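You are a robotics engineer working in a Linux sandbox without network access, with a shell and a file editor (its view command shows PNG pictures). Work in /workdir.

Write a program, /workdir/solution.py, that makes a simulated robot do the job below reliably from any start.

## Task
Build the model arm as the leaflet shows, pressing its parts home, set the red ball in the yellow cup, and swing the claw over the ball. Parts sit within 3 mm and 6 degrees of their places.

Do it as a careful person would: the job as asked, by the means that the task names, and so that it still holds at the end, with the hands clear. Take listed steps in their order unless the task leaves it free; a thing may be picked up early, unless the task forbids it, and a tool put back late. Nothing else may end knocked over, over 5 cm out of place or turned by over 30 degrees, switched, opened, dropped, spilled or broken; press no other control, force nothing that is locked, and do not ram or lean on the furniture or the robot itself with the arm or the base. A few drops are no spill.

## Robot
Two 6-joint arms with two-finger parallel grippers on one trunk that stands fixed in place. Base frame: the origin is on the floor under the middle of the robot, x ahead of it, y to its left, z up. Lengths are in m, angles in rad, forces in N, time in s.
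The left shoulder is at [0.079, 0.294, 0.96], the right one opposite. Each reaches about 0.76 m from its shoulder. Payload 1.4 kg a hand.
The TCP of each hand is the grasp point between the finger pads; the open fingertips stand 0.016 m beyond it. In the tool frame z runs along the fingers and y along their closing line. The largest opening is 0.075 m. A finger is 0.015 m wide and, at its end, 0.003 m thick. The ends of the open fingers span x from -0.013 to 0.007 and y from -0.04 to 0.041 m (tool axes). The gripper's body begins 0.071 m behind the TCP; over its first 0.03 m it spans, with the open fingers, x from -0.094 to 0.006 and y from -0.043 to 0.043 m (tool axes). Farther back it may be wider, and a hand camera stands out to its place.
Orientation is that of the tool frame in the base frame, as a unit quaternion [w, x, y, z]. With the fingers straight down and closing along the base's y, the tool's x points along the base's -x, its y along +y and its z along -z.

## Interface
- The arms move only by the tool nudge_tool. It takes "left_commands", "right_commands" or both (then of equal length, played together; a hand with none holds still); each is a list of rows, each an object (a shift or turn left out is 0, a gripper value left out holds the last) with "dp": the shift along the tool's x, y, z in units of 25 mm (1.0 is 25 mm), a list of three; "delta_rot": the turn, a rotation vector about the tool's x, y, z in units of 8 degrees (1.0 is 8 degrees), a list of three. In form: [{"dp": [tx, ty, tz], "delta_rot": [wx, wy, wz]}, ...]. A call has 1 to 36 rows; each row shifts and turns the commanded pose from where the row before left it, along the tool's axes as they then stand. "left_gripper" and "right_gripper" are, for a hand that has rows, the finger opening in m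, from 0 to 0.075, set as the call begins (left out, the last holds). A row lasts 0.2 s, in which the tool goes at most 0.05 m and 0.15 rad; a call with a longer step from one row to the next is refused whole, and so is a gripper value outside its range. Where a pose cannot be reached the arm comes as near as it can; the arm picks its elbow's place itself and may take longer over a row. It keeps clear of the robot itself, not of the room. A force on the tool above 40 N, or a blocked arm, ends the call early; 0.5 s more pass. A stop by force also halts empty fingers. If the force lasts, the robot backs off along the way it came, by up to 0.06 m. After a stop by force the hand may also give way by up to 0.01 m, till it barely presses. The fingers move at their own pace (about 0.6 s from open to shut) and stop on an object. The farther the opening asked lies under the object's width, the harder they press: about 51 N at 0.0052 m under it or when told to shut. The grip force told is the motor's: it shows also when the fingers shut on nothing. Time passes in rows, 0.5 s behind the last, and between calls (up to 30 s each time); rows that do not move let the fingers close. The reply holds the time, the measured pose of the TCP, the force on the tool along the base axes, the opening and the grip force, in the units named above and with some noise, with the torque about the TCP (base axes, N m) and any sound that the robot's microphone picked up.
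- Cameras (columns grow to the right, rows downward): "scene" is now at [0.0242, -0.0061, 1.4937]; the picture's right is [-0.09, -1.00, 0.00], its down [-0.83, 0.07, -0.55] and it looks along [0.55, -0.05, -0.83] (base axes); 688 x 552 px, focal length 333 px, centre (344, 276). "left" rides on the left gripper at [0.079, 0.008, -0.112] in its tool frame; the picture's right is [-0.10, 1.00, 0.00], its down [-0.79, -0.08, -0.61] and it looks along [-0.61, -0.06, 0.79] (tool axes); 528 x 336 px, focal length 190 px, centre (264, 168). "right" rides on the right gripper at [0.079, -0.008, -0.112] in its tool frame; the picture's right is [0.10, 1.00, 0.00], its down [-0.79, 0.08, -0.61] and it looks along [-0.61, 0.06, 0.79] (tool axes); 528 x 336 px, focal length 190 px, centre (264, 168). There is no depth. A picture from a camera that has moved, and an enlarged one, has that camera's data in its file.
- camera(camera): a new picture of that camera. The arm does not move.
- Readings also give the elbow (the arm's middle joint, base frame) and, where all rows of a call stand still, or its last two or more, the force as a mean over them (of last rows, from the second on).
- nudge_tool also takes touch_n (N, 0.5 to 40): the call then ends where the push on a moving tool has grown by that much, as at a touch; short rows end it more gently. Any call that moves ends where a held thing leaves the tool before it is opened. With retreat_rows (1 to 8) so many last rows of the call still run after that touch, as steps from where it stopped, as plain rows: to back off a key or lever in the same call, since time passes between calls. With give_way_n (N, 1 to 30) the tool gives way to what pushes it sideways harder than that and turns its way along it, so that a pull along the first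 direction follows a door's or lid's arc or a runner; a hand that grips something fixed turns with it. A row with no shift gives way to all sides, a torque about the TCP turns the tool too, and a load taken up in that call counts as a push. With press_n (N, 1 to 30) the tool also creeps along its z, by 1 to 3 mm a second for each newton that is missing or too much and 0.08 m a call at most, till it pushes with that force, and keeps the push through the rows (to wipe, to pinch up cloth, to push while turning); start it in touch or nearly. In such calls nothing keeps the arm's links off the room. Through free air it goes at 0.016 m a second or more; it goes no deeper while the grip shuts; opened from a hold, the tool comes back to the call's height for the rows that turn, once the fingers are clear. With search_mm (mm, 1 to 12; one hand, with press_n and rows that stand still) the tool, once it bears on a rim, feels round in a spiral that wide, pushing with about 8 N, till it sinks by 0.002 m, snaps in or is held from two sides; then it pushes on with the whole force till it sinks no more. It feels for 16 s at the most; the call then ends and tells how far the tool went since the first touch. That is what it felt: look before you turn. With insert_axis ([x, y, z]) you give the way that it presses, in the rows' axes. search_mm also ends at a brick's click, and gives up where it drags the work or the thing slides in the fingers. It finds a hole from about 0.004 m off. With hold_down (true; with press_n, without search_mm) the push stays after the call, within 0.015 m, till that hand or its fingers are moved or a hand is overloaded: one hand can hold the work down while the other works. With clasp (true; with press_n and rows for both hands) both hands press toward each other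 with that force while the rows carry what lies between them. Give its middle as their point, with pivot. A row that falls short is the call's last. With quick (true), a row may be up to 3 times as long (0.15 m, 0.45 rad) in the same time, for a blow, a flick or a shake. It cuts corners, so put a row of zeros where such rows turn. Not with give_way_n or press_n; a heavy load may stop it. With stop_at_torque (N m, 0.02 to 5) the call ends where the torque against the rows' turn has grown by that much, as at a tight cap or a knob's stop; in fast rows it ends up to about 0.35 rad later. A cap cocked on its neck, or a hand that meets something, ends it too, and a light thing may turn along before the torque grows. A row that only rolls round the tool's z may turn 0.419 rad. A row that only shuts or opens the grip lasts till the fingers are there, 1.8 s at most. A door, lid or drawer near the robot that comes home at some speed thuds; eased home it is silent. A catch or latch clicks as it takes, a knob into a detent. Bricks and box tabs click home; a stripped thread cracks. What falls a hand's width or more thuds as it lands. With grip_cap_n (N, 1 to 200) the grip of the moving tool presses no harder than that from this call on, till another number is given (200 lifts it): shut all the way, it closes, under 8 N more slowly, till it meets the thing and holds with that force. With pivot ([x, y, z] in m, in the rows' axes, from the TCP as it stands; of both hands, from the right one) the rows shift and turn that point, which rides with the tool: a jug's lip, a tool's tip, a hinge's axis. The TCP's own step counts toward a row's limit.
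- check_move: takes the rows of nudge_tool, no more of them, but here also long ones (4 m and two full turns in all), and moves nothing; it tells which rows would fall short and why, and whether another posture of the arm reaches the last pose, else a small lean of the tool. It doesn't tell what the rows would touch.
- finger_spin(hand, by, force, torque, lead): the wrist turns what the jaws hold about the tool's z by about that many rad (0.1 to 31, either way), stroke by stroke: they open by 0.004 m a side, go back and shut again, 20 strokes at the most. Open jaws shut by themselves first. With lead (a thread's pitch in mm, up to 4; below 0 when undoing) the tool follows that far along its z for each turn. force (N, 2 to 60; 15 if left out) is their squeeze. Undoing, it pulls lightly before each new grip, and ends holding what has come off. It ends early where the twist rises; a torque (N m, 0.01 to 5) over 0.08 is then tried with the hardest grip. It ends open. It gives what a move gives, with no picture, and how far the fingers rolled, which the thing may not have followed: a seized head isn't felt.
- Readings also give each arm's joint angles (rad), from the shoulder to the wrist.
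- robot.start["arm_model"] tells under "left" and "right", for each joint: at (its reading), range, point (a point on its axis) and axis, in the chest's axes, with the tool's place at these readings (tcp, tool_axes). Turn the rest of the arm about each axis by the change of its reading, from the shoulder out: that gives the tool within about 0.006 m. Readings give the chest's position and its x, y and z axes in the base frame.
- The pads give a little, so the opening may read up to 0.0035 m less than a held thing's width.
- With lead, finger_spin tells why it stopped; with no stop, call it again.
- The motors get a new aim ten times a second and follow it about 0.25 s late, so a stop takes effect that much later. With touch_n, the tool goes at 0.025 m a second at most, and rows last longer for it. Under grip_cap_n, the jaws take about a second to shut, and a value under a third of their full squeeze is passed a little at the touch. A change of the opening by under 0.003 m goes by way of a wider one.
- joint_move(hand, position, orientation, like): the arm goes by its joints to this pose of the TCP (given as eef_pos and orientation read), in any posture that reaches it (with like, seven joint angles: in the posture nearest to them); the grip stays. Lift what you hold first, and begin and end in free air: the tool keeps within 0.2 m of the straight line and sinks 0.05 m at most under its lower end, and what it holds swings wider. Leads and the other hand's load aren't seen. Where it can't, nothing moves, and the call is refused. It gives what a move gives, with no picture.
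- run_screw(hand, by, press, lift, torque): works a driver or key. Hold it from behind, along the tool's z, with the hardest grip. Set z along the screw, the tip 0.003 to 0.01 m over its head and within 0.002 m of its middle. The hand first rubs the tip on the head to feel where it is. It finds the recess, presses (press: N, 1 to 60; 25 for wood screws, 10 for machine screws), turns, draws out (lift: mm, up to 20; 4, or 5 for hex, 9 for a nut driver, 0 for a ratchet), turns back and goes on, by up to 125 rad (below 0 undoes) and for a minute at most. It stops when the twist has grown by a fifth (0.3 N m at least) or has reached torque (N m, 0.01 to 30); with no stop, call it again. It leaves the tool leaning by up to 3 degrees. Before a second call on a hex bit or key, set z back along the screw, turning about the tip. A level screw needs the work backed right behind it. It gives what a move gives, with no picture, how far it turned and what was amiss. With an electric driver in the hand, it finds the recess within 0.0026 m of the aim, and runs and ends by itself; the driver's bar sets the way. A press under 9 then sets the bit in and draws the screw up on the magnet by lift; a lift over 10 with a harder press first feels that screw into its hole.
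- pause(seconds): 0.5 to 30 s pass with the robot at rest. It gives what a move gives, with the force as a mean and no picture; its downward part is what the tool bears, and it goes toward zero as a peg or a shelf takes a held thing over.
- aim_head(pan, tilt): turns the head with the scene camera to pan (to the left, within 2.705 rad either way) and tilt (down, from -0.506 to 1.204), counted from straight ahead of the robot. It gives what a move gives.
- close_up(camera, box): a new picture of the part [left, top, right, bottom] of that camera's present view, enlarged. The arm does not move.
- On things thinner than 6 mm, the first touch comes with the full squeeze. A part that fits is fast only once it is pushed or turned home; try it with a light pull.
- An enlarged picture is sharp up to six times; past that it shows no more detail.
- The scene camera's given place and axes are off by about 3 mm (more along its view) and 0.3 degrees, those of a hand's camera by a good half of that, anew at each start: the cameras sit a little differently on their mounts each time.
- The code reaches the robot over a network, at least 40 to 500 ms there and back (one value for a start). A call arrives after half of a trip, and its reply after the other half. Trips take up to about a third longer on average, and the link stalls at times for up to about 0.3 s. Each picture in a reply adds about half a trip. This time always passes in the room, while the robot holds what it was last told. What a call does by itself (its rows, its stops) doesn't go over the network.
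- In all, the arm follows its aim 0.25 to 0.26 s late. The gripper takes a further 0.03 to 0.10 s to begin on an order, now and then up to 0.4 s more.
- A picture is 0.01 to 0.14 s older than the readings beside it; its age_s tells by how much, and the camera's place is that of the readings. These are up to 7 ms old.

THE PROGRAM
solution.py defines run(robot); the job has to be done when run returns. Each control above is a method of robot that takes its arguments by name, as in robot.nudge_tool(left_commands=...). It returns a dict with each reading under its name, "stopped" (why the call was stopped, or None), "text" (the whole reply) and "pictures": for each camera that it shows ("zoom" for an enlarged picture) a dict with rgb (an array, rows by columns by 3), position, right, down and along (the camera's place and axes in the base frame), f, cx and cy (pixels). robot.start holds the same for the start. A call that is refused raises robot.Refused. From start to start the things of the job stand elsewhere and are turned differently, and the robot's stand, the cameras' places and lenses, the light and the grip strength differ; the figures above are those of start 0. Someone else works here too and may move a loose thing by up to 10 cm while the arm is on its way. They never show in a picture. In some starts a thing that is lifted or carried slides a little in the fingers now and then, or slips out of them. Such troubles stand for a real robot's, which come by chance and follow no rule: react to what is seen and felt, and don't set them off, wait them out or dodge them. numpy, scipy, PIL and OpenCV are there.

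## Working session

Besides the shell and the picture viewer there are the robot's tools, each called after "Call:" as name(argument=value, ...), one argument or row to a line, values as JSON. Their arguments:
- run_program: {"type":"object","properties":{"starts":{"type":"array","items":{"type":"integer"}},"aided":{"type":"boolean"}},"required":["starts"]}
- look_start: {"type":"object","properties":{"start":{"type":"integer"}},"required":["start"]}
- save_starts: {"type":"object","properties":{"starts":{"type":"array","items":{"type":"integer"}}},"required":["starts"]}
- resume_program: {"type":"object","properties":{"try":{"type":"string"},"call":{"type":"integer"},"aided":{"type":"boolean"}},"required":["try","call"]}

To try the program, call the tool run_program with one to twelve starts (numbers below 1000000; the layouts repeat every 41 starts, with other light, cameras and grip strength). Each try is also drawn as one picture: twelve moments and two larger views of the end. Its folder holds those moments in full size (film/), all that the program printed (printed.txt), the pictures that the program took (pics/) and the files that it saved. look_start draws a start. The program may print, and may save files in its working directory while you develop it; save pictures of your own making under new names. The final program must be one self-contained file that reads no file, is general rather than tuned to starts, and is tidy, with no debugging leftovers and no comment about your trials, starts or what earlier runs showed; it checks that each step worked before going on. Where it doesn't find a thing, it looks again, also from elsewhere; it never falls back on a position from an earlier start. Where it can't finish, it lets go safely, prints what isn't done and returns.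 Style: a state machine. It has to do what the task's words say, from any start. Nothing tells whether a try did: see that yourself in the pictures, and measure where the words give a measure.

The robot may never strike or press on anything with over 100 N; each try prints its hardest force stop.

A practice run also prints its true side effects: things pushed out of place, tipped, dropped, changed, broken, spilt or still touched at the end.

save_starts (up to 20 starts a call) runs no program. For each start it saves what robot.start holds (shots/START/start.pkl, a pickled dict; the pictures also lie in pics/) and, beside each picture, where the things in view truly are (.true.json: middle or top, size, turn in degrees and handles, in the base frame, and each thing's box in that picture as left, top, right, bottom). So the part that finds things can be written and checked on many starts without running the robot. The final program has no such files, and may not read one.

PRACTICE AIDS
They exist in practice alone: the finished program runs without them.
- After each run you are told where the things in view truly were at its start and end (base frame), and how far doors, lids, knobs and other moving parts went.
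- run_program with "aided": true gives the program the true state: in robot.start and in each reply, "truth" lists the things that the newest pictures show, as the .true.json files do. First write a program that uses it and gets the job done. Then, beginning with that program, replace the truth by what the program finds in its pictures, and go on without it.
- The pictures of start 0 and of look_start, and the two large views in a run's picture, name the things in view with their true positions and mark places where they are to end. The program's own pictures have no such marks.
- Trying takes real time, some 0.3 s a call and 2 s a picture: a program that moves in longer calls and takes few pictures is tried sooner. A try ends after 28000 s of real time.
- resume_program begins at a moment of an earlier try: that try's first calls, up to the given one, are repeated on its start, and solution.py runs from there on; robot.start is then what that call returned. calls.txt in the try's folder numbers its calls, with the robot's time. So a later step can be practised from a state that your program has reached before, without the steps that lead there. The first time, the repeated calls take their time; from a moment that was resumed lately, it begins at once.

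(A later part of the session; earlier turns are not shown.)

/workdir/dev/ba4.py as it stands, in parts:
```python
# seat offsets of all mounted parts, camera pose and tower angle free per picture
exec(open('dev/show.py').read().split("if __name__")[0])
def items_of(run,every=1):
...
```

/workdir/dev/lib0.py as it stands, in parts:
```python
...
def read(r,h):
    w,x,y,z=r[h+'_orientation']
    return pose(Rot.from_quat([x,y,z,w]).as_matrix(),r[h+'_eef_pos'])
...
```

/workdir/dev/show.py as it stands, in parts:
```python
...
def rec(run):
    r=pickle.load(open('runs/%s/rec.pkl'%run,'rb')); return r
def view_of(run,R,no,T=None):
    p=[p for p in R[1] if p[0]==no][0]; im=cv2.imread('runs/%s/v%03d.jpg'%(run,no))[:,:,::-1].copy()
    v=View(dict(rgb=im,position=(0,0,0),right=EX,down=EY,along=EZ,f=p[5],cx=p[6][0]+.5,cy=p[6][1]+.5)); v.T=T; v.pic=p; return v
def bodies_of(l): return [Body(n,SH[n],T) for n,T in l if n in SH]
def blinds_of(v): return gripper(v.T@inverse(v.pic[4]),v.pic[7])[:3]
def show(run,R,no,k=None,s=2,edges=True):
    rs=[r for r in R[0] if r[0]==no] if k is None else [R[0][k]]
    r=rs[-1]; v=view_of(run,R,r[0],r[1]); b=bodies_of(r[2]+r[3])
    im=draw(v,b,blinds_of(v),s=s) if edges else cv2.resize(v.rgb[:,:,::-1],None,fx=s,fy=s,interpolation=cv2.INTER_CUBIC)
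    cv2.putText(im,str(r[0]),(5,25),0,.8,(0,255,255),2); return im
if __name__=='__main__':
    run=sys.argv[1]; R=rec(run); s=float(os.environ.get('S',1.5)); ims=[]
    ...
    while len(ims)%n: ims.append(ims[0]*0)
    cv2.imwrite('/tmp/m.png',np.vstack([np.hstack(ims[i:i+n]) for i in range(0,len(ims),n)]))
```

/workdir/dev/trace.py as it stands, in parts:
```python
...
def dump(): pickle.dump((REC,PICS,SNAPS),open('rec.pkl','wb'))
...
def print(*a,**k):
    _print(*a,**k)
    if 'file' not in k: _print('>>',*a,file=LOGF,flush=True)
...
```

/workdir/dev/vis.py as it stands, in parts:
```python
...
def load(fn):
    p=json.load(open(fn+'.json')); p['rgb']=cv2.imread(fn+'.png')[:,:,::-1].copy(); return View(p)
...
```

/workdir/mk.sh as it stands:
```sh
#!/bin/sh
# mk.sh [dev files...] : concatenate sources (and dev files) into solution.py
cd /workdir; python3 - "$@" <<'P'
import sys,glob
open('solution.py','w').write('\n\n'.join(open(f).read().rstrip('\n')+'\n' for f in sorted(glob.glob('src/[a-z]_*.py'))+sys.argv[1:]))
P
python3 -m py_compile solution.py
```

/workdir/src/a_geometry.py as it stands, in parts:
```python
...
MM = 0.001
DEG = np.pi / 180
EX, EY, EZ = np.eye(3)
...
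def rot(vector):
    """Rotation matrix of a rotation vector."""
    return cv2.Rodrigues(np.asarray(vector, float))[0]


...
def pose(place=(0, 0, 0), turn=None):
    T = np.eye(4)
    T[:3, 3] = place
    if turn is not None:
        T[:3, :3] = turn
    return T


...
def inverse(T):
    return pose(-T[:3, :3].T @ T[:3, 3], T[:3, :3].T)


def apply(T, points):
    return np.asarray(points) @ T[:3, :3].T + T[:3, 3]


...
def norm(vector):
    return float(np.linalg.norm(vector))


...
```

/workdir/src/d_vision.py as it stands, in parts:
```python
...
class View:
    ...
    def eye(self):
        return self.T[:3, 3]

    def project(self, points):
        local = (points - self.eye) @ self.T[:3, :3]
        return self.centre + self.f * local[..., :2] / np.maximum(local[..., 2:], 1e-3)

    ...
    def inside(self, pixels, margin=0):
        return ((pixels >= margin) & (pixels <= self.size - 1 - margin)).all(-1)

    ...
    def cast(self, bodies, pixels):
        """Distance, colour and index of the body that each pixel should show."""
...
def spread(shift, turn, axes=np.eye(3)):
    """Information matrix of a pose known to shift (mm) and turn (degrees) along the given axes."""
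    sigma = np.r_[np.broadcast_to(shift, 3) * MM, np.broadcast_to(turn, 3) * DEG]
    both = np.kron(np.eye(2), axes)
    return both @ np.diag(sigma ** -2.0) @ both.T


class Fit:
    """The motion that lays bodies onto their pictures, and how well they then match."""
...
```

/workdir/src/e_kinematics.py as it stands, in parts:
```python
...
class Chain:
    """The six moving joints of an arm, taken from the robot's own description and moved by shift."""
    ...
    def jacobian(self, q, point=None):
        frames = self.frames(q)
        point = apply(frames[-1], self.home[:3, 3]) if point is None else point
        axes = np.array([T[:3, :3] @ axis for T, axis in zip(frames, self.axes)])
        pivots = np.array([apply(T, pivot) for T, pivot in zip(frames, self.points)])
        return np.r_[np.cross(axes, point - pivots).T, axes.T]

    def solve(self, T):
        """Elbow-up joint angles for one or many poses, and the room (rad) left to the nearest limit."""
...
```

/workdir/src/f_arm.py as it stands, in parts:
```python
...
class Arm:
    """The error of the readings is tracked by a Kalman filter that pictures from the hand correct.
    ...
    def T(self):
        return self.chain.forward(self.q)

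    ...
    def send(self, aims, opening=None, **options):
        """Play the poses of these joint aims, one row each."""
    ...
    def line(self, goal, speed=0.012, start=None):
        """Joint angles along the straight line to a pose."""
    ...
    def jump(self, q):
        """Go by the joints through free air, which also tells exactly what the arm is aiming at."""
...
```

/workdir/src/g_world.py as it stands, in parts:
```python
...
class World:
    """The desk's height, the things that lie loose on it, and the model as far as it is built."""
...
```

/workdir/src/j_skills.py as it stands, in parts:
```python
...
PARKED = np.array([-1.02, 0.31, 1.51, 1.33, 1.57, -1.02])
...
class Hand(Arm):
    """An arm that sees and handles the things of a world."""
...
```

```bash
cd /workdir && sed -n 2161,2420p runs/016_start3/log.txt | grep -v 'line_up\|find_self\|find_load\|press<' | cut -c1-170 | awk '/press [0-9]/{x=$0; next} /push_home/{next} {if(x)print x; x=""; print}' | head -90
```

```text
== 1546 call 1090 PICK green R(277,-284,-0)t10/g45 c0.2 route 0.3
   1558 r travel<pick<pick n21 at [ 280.4 -265.   869.5] miss [-1.1 -1.7 0.1 | -0.2 -0.2 -0.8] w45.3 F [-4.2, -0.7, -0.7] 
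     fit#212/880 find_part green [0.2 0.1 -0.2 | 0.6 -0.2 0.1] m0.92 n162
   1561 r go<pick<pick n7 at [ 274.5 -275.7  789.4] miss [3.8 0.7 0.8 | 0.4 -0.6 0.1] w45.3 F [-0.2, 2.0, 2.6] 
     fit#213/882 find_part green [0.1 -0.2 -0.5 | 0.2 -0.3 0.1] m0.93 n155
   1563 r trim<pick<pick n2 at [ 276.8 -275.7  789.5] miss [1.6 0.4 -0.1 | 0.1 0.1 0.2] w45.3 F [-3.4, 1.3, -0.8] 
   1565 r go<pick<pick n5 at [ 276.7 -279.3  759.3] miss [1.3 1.2 0.6 | -0.1 -0.2 -0.1] w45.3 F [0.4, 1.0, 3.2] 
     fit#214/884 find_part green [0.0 -0.3 -0.7 | 0.3 -0.2 0.0] m0.90 n148
   1567 r trim<pick<pick n2 at [ 274.4 -279.7  759.3] miss [3.7 1.2 0.2 | 0.0 -0.4 0.0] w45.3 F [-1.4, 1.3, -1.0] 
   1568 r trim<pick<pick n2 at [ 277.1 -278.3  759.5] miss [0.9 -0.2 -0.2 | 0.0 -0.1 -0.1] w45.3 F [-2.0, -1.1, 0.1] 
   1570 r shut_on<pick<pick n1 at [ 278.7 -278.   759.5]  w27.0 F [-1.4, -1.0, 0.3] 
   1572 r pick<pick n8 at [ 278.7 -279.5  802.1] miss [-0.0 1.6 -0.7 | 0.3 0.5 0.2] w27.0 F [-0.4, -0.5, -4.6] 
== 1572 call 1102 MOUNT green R(433,-282,148)t10/g45 c0.1 route 0.1
   1581 r travel<hover<fit_part n24 at [ 426.6 -277.   959.9] miss [1.1 1.1 1.2 | 0.7 -0.1 1.0] w27.0 F [-6.8, -0.8, -2.8] 
     fit#216/888 find_model 6 [-0.0 0.0 0.0 | -0.0 -0.0 -0.7] m0.90 n105
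     fit#216/889 find_seat boom [0.2 -0.2 0.6 | 0.0 0.0 0.1] m0.96 n80
    seat: part is off [0.2 2.6 50.6 | -0.4 0.5 -0.4] swing 48.2 grip [-2.3 1.2 0.7 | 0.0 -0.3 0.1]
   1584 r go<align<fit_part n6 at [ 429.4 -275.   924. ] miss [-1.2 -1.4 1.7 | -0.0 -0.4 0.2] w27.0 F [6.5, 0.0, 0.7] 
     fit#217/892 find_model 6 [-0.0 -0.0 -0.0 | 0.0 -0.0 0.5] m0.67 n144
     fit#217/893 find_seat boom [0.5 -0.5 1.3 | -0.1 -0.1 0.0] m0.80 n155
    seat: part is off [2.0 3.3 14.7 | -0.7 -0.8 -0.9] swing 48.6 grip [-1.8 1.4 -0.2 | 0.5 0.6 0.5]
     fit#218/896 find_model 6 [0.0 0.0 -0.0 | -0.0 -0.0 0.1] m0.67 n114
     fit#218/897 find_seat boom [0.5 -0.3 1.3 | -0.0 -0.1 -0.1] m0.86 n105
    seat: part is off [4.1 2.4 14.8 | -0.3 -1.3 0.4] swing 48.7 grip [-1.7 1.4 -0.3 | 0.4 0.6 0.4]
     fit#219/900 find_model 6 [0.0 0.0 -0.0 | -0.0 0.0 0.1] m0.50 n168
     fit#219/901 find_seat boom [0.6 -0.2 1.1 | -0.1 -0.1 -0.2] m0.82 n157
    seat: part is off [1.0 2.2 14.7 | 0.3 -0.5 0.0] swing 48.8 grip [-1.8 1.4 -0.2 | 0.4 0.4 0.5]
     fit#220/904 find_model 6 [0.0 0.0 -0.0 | -0.0 0.0 0.0] m0.49 n147
     fit#220/905 find_seat boom [0.7 -0.1 1.2 | -0.1 -0.1 -0.2] m0.83 n162
    seat: part is off [1.2 1.0 14.6 | -0.2 -0.6 -0.3] swing 48.8 grip [-1.8 1.4 -0.3 | 0.5 0.5 0.6]
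      press 4 N part-point [-0.5 -0.2 10.6]
     fit#221/908 find_model 6 [0.0 0.0 0.0 | -0.0 0.0 0.0] m0.55 n178
     fit#221/909 find_seat boom [0.5 -0.1 1.0 | -0.0 -0.0 -0.2] m0.85 n164
    seat: part is off [0.7 1.9 10.9 | 0.4 0.2 0.0] swing 48.8 grip [-1.9 1.3 -0.0 | 0.4 0.1 0.5]
   1614 r go<fit_part<mount n3 at [ 428.9 -275.5  923.7] miss [0.3 1.1 1.8 | 0.0 0.2 0.0] w27.0 F [-1.1, -0.4, -3.0] 
     fit#222/912 find_model 6 [0.0 0.0 0.0 | -0.0 0.0 0.1] m0.42 n167
     fit#222/913 find_seat boom [0.6 -0.0 1.1 | -0.1 -0.1 -0.2] m0.86 n147
    seat: part is off [0.6 2.2 13.7 | 0.1 0.0 -0.1] swing 48.9 grip [-1.9 1.3 -0.1 | 0.4 0.5 0.5]
     fit#223/916 find_model 6 [0.0 0.0 0.0 | -0.0 0.0 -0.0] m0.38 n145
     fit#223/917 find_seat boom [0.7 -0.0 1.1 | -0.0 -0.1 -0.3] m0.84 n135
    seat: part is off [3.0 2.3 14.0 | 0.1 -0.5 0.1] swing 48.9 grip [-1.9 1.3 -0.1 | 0.4 0.5 0.4]
     fit#224/920 find_model 6 [0.0 0.0 0.0 | -0.0 0.0 0.0] m0.44 n164
     fit#224/921 find_seat boom [0.7 -0.0 1.1 | -0.1 -0.1 -0.3] m0.83 n149
    seat: part is off [0.9 2.2 14.1 | 0.2 0.0 0.2] swing 48.9 grip [-1.9 1.3 -0.1 | 0.4 0.4 0.4]
     fit#225/924 find_model 6 [0.0 0.0 0.0 | -0.0 0.0 -0.0] m0.48 n170
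     fit#225/925 find_seat boom [0.6 -0.1 1.1 | -0.1 -0.1 -0.2] m0.80 n161
    seat: part is off [1.3 1.6 14.2 | 0.1 0.0 0.1] swing 48.9 grip [-1.8 1.3 -0.1 | 0.4 0.3 0.5]
     fit#226/928 find_model 6 [0.0 0.0 0.0 | -0.0 0.0 0.0] m0.47 n147
     fit#226/929 find_seat boom [0.7 -0.1 1.2 | -0.1 -0.1 -0.3] m0.78 n159
    seat: part is off [2.2 0.9 14.3 | 0.1 -0.1 -0.0] swing 48.9 grip [-1.8 1.3 -0.1 | 0.4 0.3 0.5]
      press 4 N part-point [ 1.1  0.1 10.6]
     fit#227/932 find_model 6 [0.0 0.0 0.0 | -0.0 0.0 0.0] m0.50 n172
     fit#227/933 find_seat boom [0.6 0.1 0.9 | -0.1 0.0 -0.2] m0.84 n158
    seat: part is off [2.2 1.7 11.0 | 0.1 -0.4 0.1] swing 49.0 grip [-1.9 1.3 -0.1 | 0.4 0.3 0.4]
   1645 r go<fit_part<mount n2 at [ 432.4 -274.3  930.6] miss [-1.7 0.1 -5.3 | 0.3 0.4 0.1] w27.0 F [-0.9, -0.6, -2.6] 
     fit#228/936 find_model 6 [0.0 0.0 0.0 | -0.0 0.0 0.0] m0.48 n108
     fit#228/937 find_seat boom [0.6 -0.0 1.1 | -0.1 -0.1 -0.2] m0.92 n98
    seat: part is off [3.8 2.5 20.7 | -0.3 -0.4 -0.1] swing 49.0 grip [-1.9 1.3 -0.1 | 0.4 0.3 0.5]
   1647 r go<align<fit_part n2 at [ 430.  -275.9  922.4] miss [0.7 0.0 2.9 | 0.1 -0.7 0.3] w27.0 F [5.3, 1.0, 0.6] 
     fit#229/940 find_model 6 [0.0 0.0 0.0 | -0.0 0.0 -0.0] m0.45 n168
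     fit#229/941 find_seat boom [0.7 -0.1 1.2 | -0.1 -0.1 -0.2] m0.84 n160
    seat: part is off [2.6 1.4 12.9 | 0.0 -0.4 -0.4] swing 49.0 grip [-1.9 1.3 -0.1 | 0.4 0.3 0.5]
     fit#230/944 find_model 6 [0.0 0.0 0.0 | -0.0 -0.0 0.1] m0.40 n172
     fit#230/945 find_seat boom [0.8 0.2 1.1 | -0.1 -0.1 -0.4] m0.82 n162
    seat: part is off [1.2 1.0 12.8 | -0.2 -0.1 -0.0] swing 49.1 grip [-1.8 1.4 -0.2 | 0.5 0.3 0.5]
     fit#231/948 find_model 6 [0.0 0.0 0.0 | -0.0 0.0 -0.1] m0.40 n142
     fit#231/949 find_seat boom [0.7 -0.1 1.1 | -0.1 -0.1 -0.3] m0.87 n130
    seat: part is off [2.6 2.5 12.8 | 0.6 -0.3 0.6] swing 49.0 grip [-1.9 1.3 -0.0 | 0.4 0.2 0.4]
     fit#232/952 find_model 6 [0.0 0.0 0.0 | -0.0 0.0 -0.0] m0.44 n166
     fit#232/953 find_seat boom [0.7 -0.1 1.1 | -0.1 -0.1 -0.2] m0.83 n158
    seat: part is off [2.1 1.5 12.6 | -0.0 -0.2 -0.1] swing 49.0 grip [-1.9 1.3 -0.1 | 0.3 0.3 0.5]
      press 4 N part-point [ 2.6  0.2 11. ]
     fit#233/956 find_model 6 [0.0 0.0 0.0 | -0.0 0.0 0.0] m0.40 n142
     fit#233/957 find_seat boom [0.6 0.2 0.9 | -0.0 -0.0 -0.3] m0.86 n134
    seat: part is off [5.4 1.3 11.1 | 0.2 -0.6 0.0] swing 49.0 grip [-2.0 1.3 0.0 | 0.4 0.2 0.4]
   1671 r go<fit_part<mount n2 at [ 433.9 -275.   926.5] miss [-0.1 0.6 -1.2 | -0.2 0.2 -0.1] w27.0 F [0.0, 0.2, -3.3] 
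     fit#234/960 find_model 6 [0.0 0.0 0.0 | -0.0 0.0 0.1] m0.43 n105
     fit#234/961 find_seat boom [0.7 0.1 1.1 | -0.0 -0.1 -0.3] m0.90 n99
    seat: part is off [5.9 1.6 16.8 | 0.2 -0.9 0.0] swing 49.1 grip [-2.0 1.3 -0.0 | 0.2 0.5 0.4]
     fit#235/964 find_model 6 [0.0 0.0 0.0 | -0.0 0.0 -0.0] m0.50 n139
     fit#235/965 find_seat boom [0.7 -0.1 1.0 | -0.0 -0.1 -0.3] m0.84 n152
    seat: part is off [1.1 2.6 16.9 | -0.1 0.3 -0.1] swing 49.0 grip [-1.9 1.4 -0.2 | 0.5 0.4 0.5]
     fit#236/968 find_model 6 [0.0 0.0 0.0 | -0.0 0.0 0.0] m0.44 n178
     fit#236/969 find_seat boom [0.6 0.0 1.1 | -0.1 -0.1 -0.3] m0.84 n167
    seat: part is off [-0.1 1.0 16.5 | 0.2 0.7 -0.0] swing 49.1 grip [-1.9 1.4 -0.2 | 0.4 0.3 0.5]
     fit#237/972 find_model 6 [0.0 0.0 0.0 | -0.0 -0.0 0.1] m0.42 n183
     fit#237/973 find_seat boom [0.7 0.1 1.1 | -0.1 -0.1 -0.3] m0.81 n171
    seat: part is off [-1.2 1.3 16.1 | 0.1 1.0 -0.0] swing 49.1 grip [-1.9 1.3 -0.1 | 0.3 0.2 0.4]
     fit#238/976 find_model 6 [0.0 0.0 0.0 | -0.0 -0.0 -0.0] m0.41 n167
     fit#238/977 find_seat boom [0.7 0.1 1.0 | -0.0 -0.1 -0.3] m0.84 n154
```

```bash
cd /workdir && cat dev/e10.py dev/e11.py | cut -c1-250; for r in 010_start0 011_start0 012_start3 014_start3 015_start3; do echo $r; ls runs/$r | grep -v '^v[0-9]' | tr '\n' ' '; wc -l < runs/$r/calls.txt; tail -1 runs/$r/calls.txt; done
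```

```text
def side(p,a,roll=0):
    z=np.array([np.cos(np.radians(a)),np.sin(np.radians(a)),0]); x=np.array([0,0,-1.]); 
    return pose(np.array([x,np.cross(z,x),z]).T@Rz(np.radians(roll)),p)
def run(robot):
    b=Bot(robot)
    def jm(h,T):
        b.r={**b.r,**robot.joint_move(hand=h,position=list(T[:3,3]),orientation=quat(T))}; b.cmd[h]=T.copy()
    robot.aim_head(pan=0.1,tilt=0.95)
    R=side([0.40,-0.06,1.04],80); L=side([0.41,0.05,1.02],-80)
    jm('right',R)
    def scene(h,half=57):
        p=b.pic('scene'); c=proj(p,b.at(h)[:3,3]-0.05*b.at(h)[:3,2]); b.pic('scene',[c[0]-half*1.25,c[1]-half,c[0]+half*1.25,c[1]+half])
    for roll,w in((0,0.075),(90,0.075),(-90,0.03),(0,0.0)):
        jm('left',side([0.41,0.05,1.02],-80,roll)); b.go('left',b.cmd['left'],grip=w,hold=3); scene('left'); b.pic('right'); b.pic('left')
    parts=[('ctl',.575,.33,.766,0,15,.07),('org',.554,.239,.765,-90,0,.05),('blu',.606,.242,.765,-90,0,.05),('boom',.476,.293,.755,-90,0,.05),('grn',.472,.087,.765,-90,0,.055),('cup',.545,.155,.760,-45,10,.065),('str',.608,.147,.785,-90,0,.05)]
    for n,x,y,z,yaw,tilt,w in parts:
        G=tool([x,y,z+0.006],yaw,tilt)
        if n in('blu','str'): G[:3,:3]=Ry(-np.radians(15 if n=='blu' else 24))@G[:3,:3]
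        up=G.copy(); up[2,3]+=0.08
        try:
            jm('left',up); b.go('left',up,grip=w,hold=2); b.pic('left',[132,20,396,188])
            b.go('left',G,0.015,hold=1); print(n,err(G,b.at('left')),b.r['left_force'],b.r['stopped'])
            b.go('left',G,grip=0.0,hold=3); print(' w',b.r['left_width'],b.r['left_grasp_force'],b.r['text'][-200:].replace('\n','|'))
            b.pic('left',[132,20,396,188])
            b.go('left',up,0.02); b.pic('left',[132,20,396,188])
            jm('left',L if n!='str' else side([0.41,0.07,1.02],-80)); b.pic('right',[132,0,396,168]); b.pic('left',[132,20,396,188])
            jm('left',up); b.go('left',G,0.015,hold=1); b.go('left',G,grip=w,hold=3); b.go('left',up,0.02)
        except robot.Refused as e: print(n,'refused',e)
    b.save()
def run(robot):
    try: go(robot)
    finally: dump()
def go(robot):
    w=World(); H={h:Hand(robot,h,w) for h in('left','right')}
    for h in H.values(): h.jump(PARKED); h.parked=True
    W=truth_bodies(robot.camera(camera='scene')['truth'])
    w.model={b.name:b for b in W if b.name in('base','turntable')}; w.loose=[b for b in W if b.name not in w.model]
    for st in STEPS[:5]:
        k=KINDS[st.kind]; part=[b for b in w.loose if b.name==st.kind][0]; seat=w.model[st.parent].T@st.seat; sc=w.scene(part); opts=[]
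        for h in H.values():
            a=holds(h,k,part.T,sc,[g for g in k.holds if g.fits],True); b=holds(h,k,seat,sc,list(a),False,st.travel+.012)
            opts+=[(a[g].cost+b[g].cost+g.cost,a[g],b[g]) for g in b]
        if not opts: print(st.name,'no direct'); 
        if not opts and st.kind=='orange': return
        if not opts: continue
        c,a,b=min(opts,key=lambda o:o[0]); arm=a.arm; print('==',st.name,arm.hand,'%.1f'%c,'lean',a.lean,'tilt',np.degrees(np.arccos(-a.grasp.T[2,2])))
        for h in H.values():
            if h is not arm: h.park()
        arm.pick(part,a); print(' picked w',arm.opening,'off',arm.offset/DEG)
        turn=inverse(seat)@b.part
        arm.travel(shifted(b.T,(st.travel+.014)*EZ))
        for i in range(6):
            seat=arm.sight(st)@turn; goal=shifted(seat,(st.travel+.003)*EZ); m=gap(arm.held.T,goal); print(' miss',g6(m))
            if i and (np.abs(m)<FINE*1.3).all(): break
            if abs(m[2])>.005: arm.go(goal@inverse(arm.grip),.006); print('  went',g6(gap(arm.held.T,goal)))
            ok=arm.trim(goal@inverse(arm.grip),arm.held.T[:3,3],FINE); print('  trim',ok,g6(gap(arm.held.T,goal)),arm.sag*1000)
        for f in (0,2,4,7,10,14,19,25):
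            h=(arm.held.T[2,3]-seat[2,3]); arm.press(shifted(seat,max(h-.005,0)*EZ)@inverse(arm.grip),seat[:3,3],f)
            print(' F',f,g6(gap(seat,arm.held.T)),arm.reply[arm.hand+'_force'],heard(arm.reply))
            if 'click' in arm.reply['text']: break
        seat=arm.sight(st)@turn; print(' seen',g6(gap(seat,arm.held.T)))
        arm.set_fingers(b.gape); print(heard(arm.reply)); arm.load=None; part.T=seat; w.model[st.name]=part
        arm.go(outer(arm.T))
    for h in H.values(): h.park()
010_start0
calls.txt film film.png pics printed.txt solution.py 5
5 6.3 s camera
011_start0
calls.txt film film.png log.pkl pics printed.txt solution.py 117
117 137.6 s nudge_tool
012_start3
calls.txt film film.png pics printed.txt rec.pkl solution.py 5
5 11.9 s close_up
014_start3
calls.txt film film.png log.pkl pics printed.txt solution.py 215
215 276.3 s nudge_tool
015_start3
calls.txt film film.png log.pkl pics printed.txt solution.py 185
185 178.1 s close_up
```

```bash
cd /workdir && cat > /tmp/pg.py <<'P'
exec(open('dev/show.py').read().split("if __name__")[0])
run='016_start3'; R=rec(run); out=[]; cands=[]
PEG={'boom':[(-50,0,44),(8,0,26),(32,0,26),(141,13,26),(129,-13,26)],'orange':[(11,0,42),(-11,0,42)],'strut':[(17,0,85),(33,0,85)],'base':[(8,-50,24),(48,-50,24),(115,0,21),(-119,24,24)],'board':[(146,23,62),(158,23,62)]}
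last={}
for r in R[0]: last[r[0]]=r
for no,r in last.items():
    p=R[1][no]; T=r[1]; bs=bodies_of(r[2]+r[3]); v=None
    for b in bs:
        for k,pt in enumerate(PEG.get(b.name,[])):
            X=apply(b.T,np.array(pt)*MM); d=norm(X-T[:3,3])
            if p[5]/d>2500:
                v=v or view_of(run,R,no,T); px=v.project(X)
                if v.inside(px,30) and v.cast(bs+blinds_of(v),px[None])[0][0]>d-.004: cands.append((p[5]/d*np.sqrt(1-(T[2,3]-X[2])**2/d**2),b.name,k,no,px,v))
seen=set()
for s,n,k,no,px,v in sorted(cands,key=lambda c:-c[0]):
    if (n,k) in seen: continue
    seen.add((n,k)); c=cv2.getRectSubPix(v.rgb[:,:,::-1].copy(),(56,56),tuple(map(float,px))); c=(255*(c/255.)**.6).astype(np.uint8); c=cv2.resize(c,None,fx=5,fy=5,interpolation=cv2.INTER_CUBIC); cv2.putText(c,'%s%d %d'%(n,k,no),(3,15),0,.5,(0,255,255),1); out.append(c)
while len(out)%5: out.append(out[0]*0)
cv2.imwrite('/tmp/m.png',np.vstack([np.hstack(out[i:i+5]) for i in range(0,len(out),5)]))
P
python3 /tmp/pg.py
```

```text
(no output)
```

View /tmp/m.png

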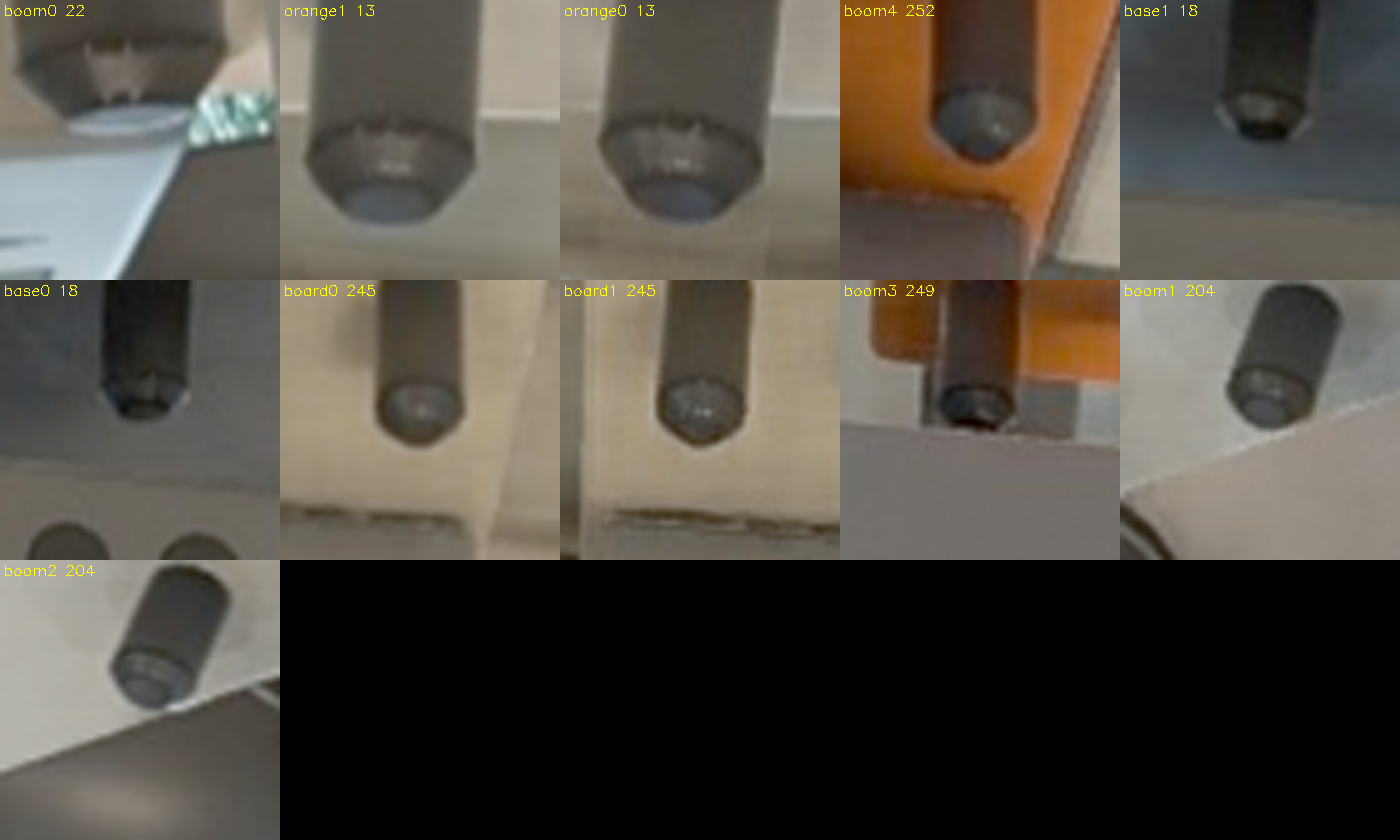

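```bash
cd /workdir && cat > /tmp/play.py <<'P'
exec(open('dev/show.py').read().split("if __name__")[0])
out={}
for run in ('016_start3','016_start8'):
    R=rec(run); st=pickle.load(open('shots/%s/start.pkl'%run.split('start')[1],'rb')); ch={h:Chain(st,h) for h in('left','right')}
    last={}
    for r in R[0]:
        if r[2][0][0]=='turntable': last[r[0]]=r
    rows=[]
    for no,r in sorted(last.items()):
        v=view_of(run,R,no,r[1].copy()); _,hand,read,aim,mount,_,_,op,t=v.pic
        oth=bodies_of(r[3]); tw=bodies_of(r[2]); bi=[i for i,b in enumerate(oth) if b.name=='base'][0]
        fixed=[b for b in oth[bi:] if b.name in('base','cup','blue','controller') and abs(b.T[2,3]-oth[bi].T[2,3])<.0141]+tw[:1]
        T=v.T@inverse(mount); f=Fit([v],fixed,[b for b in oth if b not in fixed]+tw[1:]+blinds_of(v),T[:3,3],spread(10,5),(4,3))
        if f.match<.6: continue
        m=read.copy()
        for _ in range(60): s=aim-m; m=m+.3*(read+Arm.FLEX*s+Arm.PLAY*np.tanh(s/.002)-m)
        T=inverse(f.motion)@T; J=ch[hand].jacobian(m); q=ch[hand].solve(T)[0]
        rows.append((no,hand,t,m,aim-m,q-m,J.T@f.information@J,oth[bi].T.copy()))
    out[run]=rows
pickle.dump(out,open('/tmp/play.pkl','wb'))
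P
time python3 /tmp/play.py; cat > /tmp/play2.py <<'P'
import pickle,numpy as np,cv2
np.set_printoptions(precision=2,suppress=True,linewidth=200)
out=pickle.load(open('/tmp/play.pkl','rb')); ims=[]
for run,rows in out.items():
    rows=[r for r in rows if r[1]=='right']; segs=[]
    for r in rows:
        if segs and np.abs(r[3]-segs[-1][0][3]).max()<.12 and np.allclose(r[7],segs[-1][0][7],atol=1e-6): segs[-1].append(r)
        else: segs.append([r])
    segs=[s for s in segs if len(s)>3]; row=[]
    for j in range(6):
        im=np.full((300,300,3),255,np.uint8); cv2.line(im,(150,0),(150,300),(200,200,200)); cv2.line(im,(0,150),(300,150),(200,200,200))
        for k in range(-3,4): cv2.line(im,(145,150+k*50),(155,150+k*50),(0,0,0)); cv2.line(im,(150+k*40,145),(150+k*40,155),(0,0,0))
        for s in segs:
            d=np.array([r[5][j] for r in s]); x=np.array([r[4][j] for r in s]); d=d-np.median(d)
            for a,b in zip(x,d): cv2.circle(im,(int(150+a*4000*(1 if j!=1 else .5)),int(150-b*10000)),2,(255,0,0),-1)
        cv2.putText(im,'j%d'%j,(5,20),0,.6,(0,0,0)); row.append(im)
    ims+= [np.hstack(row[:3]),np.hstack(row[3:])]
    print(run,len(segs),sum(map(len,segs)),np.median([np.sqrt(np.diag(np.linalg.inv(r[6]))) for s in segs for r in s],0)*1000)
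cv2.imwrite('/tmp/m.png',np.vstack(ims))
P
python3 /tmp/play2.py
```

```text
016_start3 20 310 [ 7.95 13.82 19.38 14.54 10.49  5.64]
016_start8 18 283 [4.   6.27 7.19 6.44 5.88 7.18]
real	0m30.499s
user	0m30.312s
sys	0m0.283s
```

View /tmp/m.png

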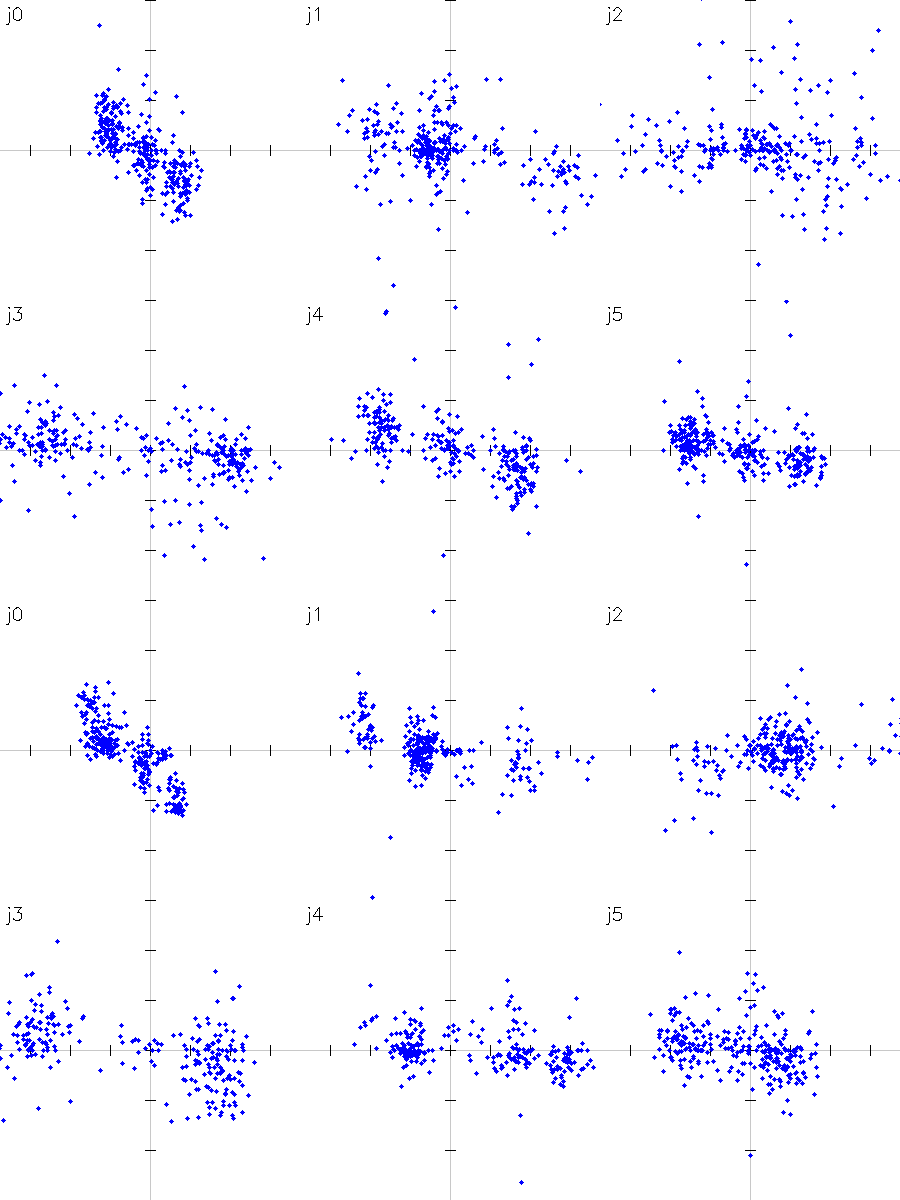

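```bash
cd /workdir && cat > /tmp/play3.py <<'P'
import pickle,numpy as np,cv2
np.set_printoptions(precision=3,suppress=True,linewidth=200)
out=pickle.load(open('/tmp/play.pkl','rb')); ims=[]
for run,rows in out.items():
    rows=[r for r in rows if r[1]=='right']; segs=[]
    for r in rows:
        if segs and np.abs(r[3]-segs[-1][0][3]).max()<.12 and np.allclose(r[7],segs[-1][0][7],atol=1e-6): segs[-1].append(r)
        else: segs.append([r])
    segs=[s for s in segs if len(s)>3]
    data=[(k,r) for k,s in enumerate(segs) for r in s if r[4][1]<.02]   # no pressing
    for name,feat in (('none',lambda s:[0*s]),('lin',lambda s:[s]),('tanh2',lambda s:[np.tanh(s/.002)*1e-3]),('tanh6',lambda s:[np.tanh(s/.006)*1e-3]),('both',lambda s:[s,np.tanh(s/.002)*1e-3])):
        nf=len(feat(np.zeros(6))); N=6*nf+6*len(segs); H=np.eye(N)*1e-3; g=np.zeros(N); As=[]
        for k,r in data:
            A=np.zeros((6,N)); A[:,:6*nf]=np.hstack([np.diag(f) for f in feat(r[4])]); A[:,6*nf+6*k:6*nf+6*k+6]=np.eye(6)
            W=np.linalg.inv(np.linalg.inv(r[6])/16+np.eye(6)*.001**2); H+=A.T@W@A; g+=A.T@W@r[5]; As.append((A,W,r))
        x=np.linalg.solve(H,g); res=np.array([.001**2*W@(r[5]-A@x) for A,W,r in As])
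        print(run,name,x[:6*nf],'chi %.1f'%np.mean([(r[5]-A@x)@W@(r[5]-A@x) for A,W,r in As]),'res',res.std(0)*1000)
        if name=='none':
            im=np.full((400,500,3),255,np.uint8); cv2.line(im,(250,0),(250,400),(200,200,200)); cv2.line(im,(0,200),(500,200),(200,200,200))
            for k in range(-3,4): cv2.line(im,(245,200+k*50),(255,200+k*50),(0,0,0)); cv2.line(im,(250+k*60,195),(250+k*60,205),(0,0,0))
            prev=None
            for A,W,r in As:
                e=r[5]-A@x; W2=np.linalg.inv(np.linalg.inv(r[6])/16+np.diag([.1,.001,.001,.001,.001,.001])**2); d=(W2@e)[0]/W2[0,0]
                up=prev is not None and r[3][0]>prev; prev=r[3][0]
                cv2.circle(im,(int(250+r[4][0]*12000),int(200-d*25000)),2,(0,0,255) if up else (255,0,0),-1)
            ims.append(im)
cv2.imwrite('/tmp/m.png',np.hstack(ims))
P
python3 /tmp/play3.py
```

```text
016_start3 none [0. 0. 0. 0. 0. 0.] chi 11.6 res [1.956 0.698 0.5   0.987 1.49  1.049]
016_start3 lin [-0.353 -0.043 -0.035 -0.059 -0.121 -0.094] chi 4.0 res [0.692 0.496 0.296 0.588 0.638 0.602]
016_start3 tanh2 [-2.719 -0.425 -0.573 -1.227 -1.846 -1.15 ] chi 5.0 res [0.972 0.6   0.332 0.611 0.79  0.636]
016_start3 tanh6 [-3.514 -0.688 -0.672 -1.299 -2.001 -1.306] chi 4.3 res [0.755 0.582 0.313 0.599 0.67  0.594]
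016_start3 both [-0.367 -0.047 -0.027 -0.04  -0.107 -0.064  0.134  0.235 -0.151 -0.422 -0.232 -0.408] chi 4.0 res [0.687 0.489 0.299 0.58  0.638 0.596]
016_start8 none [0. 0. 0. 0. 0. 0.] chi 14.9 res [2.206 0.992 0.767 1.639 1.324 1.128]
016_start8 lin [-0.346 -0.018 -0.034 -0.096 -0.083 -0.065] chi 5.2 res [0.741 0.74  0.416 0.978 0.727 0.528]
016_start8 tanh2 [-2.777 -0.512 -0.356 -2.141 -1.109 -0.789] chi 7.0 res [1.163 0.709 0.46  0.943 1.065 0.756]
016_start8 tanh6 [-3.637 -0.572 -0.397 -2.231 -1.275 -0.949] chi 6.1 res [0.846 0.697 0.445 0.922 1.042 0.695]
016_start8 both [-0.335 -0.018 -0.037 -0.028 -0.116 -0.031 -0.118 -0.214  0.16  -1.546  0.851 -0.415] chi 4.9 res [0.734 0.735 0.39  0.937 0.65  0.531]
```

View /tmp/m.png

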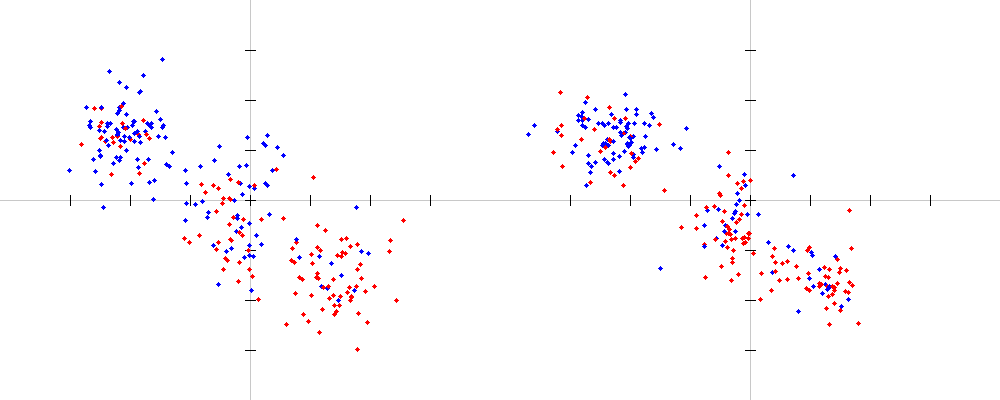

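```bash
cd /workdir && cat > dev/e17.py <<'P'
import pickle,os
def run(robot):
    print(os.getcwd()); rng=np.random.default_rng(int(abs(robot.start['left_eef_pos'][0])*1e4)); L=[]
    w=World(); H={h:Hand(robot,h,w) for h in('left','right')}
    for h in H.values(): h.jump(PARKED)
    side=rng.choice(['left','right','right']); a=H[side]; s=1 if side=='left' else -1
    head=rng.uniform(-.5,.5); tilt=rng.uniform(0,35)*DEG; R=rot(EZ*head)@rot(-EY*tilt)@np.diag([-1.,1,-1])@rot(EZ*rng.uniform(-1,1))
    q,room=a.chain.solve(pose((rng.uniform(.36,.44),s*rng.uniform(.1,.3),.88),R)); print(side,q,room); a.jump(q)
    F=Arm.FRICTION; sag=np.array([0,-7,0,0,0,0])*1e-3
    def do(tag,aims):
        a.send(list(aims)); L.append((tag,np.array(aims),a.motors.copy(),a.reply['time'],a.reply[side+'_force']))
    def hold(tag): do(tag,[a.aim])
    for k in list(range(0,16))+list(range(16,-16,-1))+list(range(-16,1)): do('stair',[q+sag+F*k/8])
    for rep in range(14):
        d=rng.choice([-1,1],6)*(F+rng.uniform(-.002,.012,6)); c=a.motors.copy()
        do('centre',[c+sag]); do('step',[c+sag+d]); hold('hold')
    for rep in range(30):
        d=rng.choice([-1,1],6)*(F*rng.uniform(.9,1.3,6)+rng.uniform(0,.012,6)); c=a.motors.copy(); n=1+rep%2
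        if rep==0: do('centre',[c+sag])
        do('pulse%d'%n,[c+sag+d]*n+[c+sag])
    for rep in range(24):
        c=q+sag+rng.uniform(-.006,.006,6); n=1+rep%2; m=(6,6,10,10)[rep%4]
        do('dither%d_%d'%(n,m),[c+F*amp*(-1)**i for i,amp in enumerate(np.linspace(1.9 if n==1 else 1.5,.8,m)) for _ in range(n)]+[c])
    pickle.dump((side,q,L),open('log.pkl','wb'))
P
./mk.sh dev/e17.py
```

```text
(no output)
```

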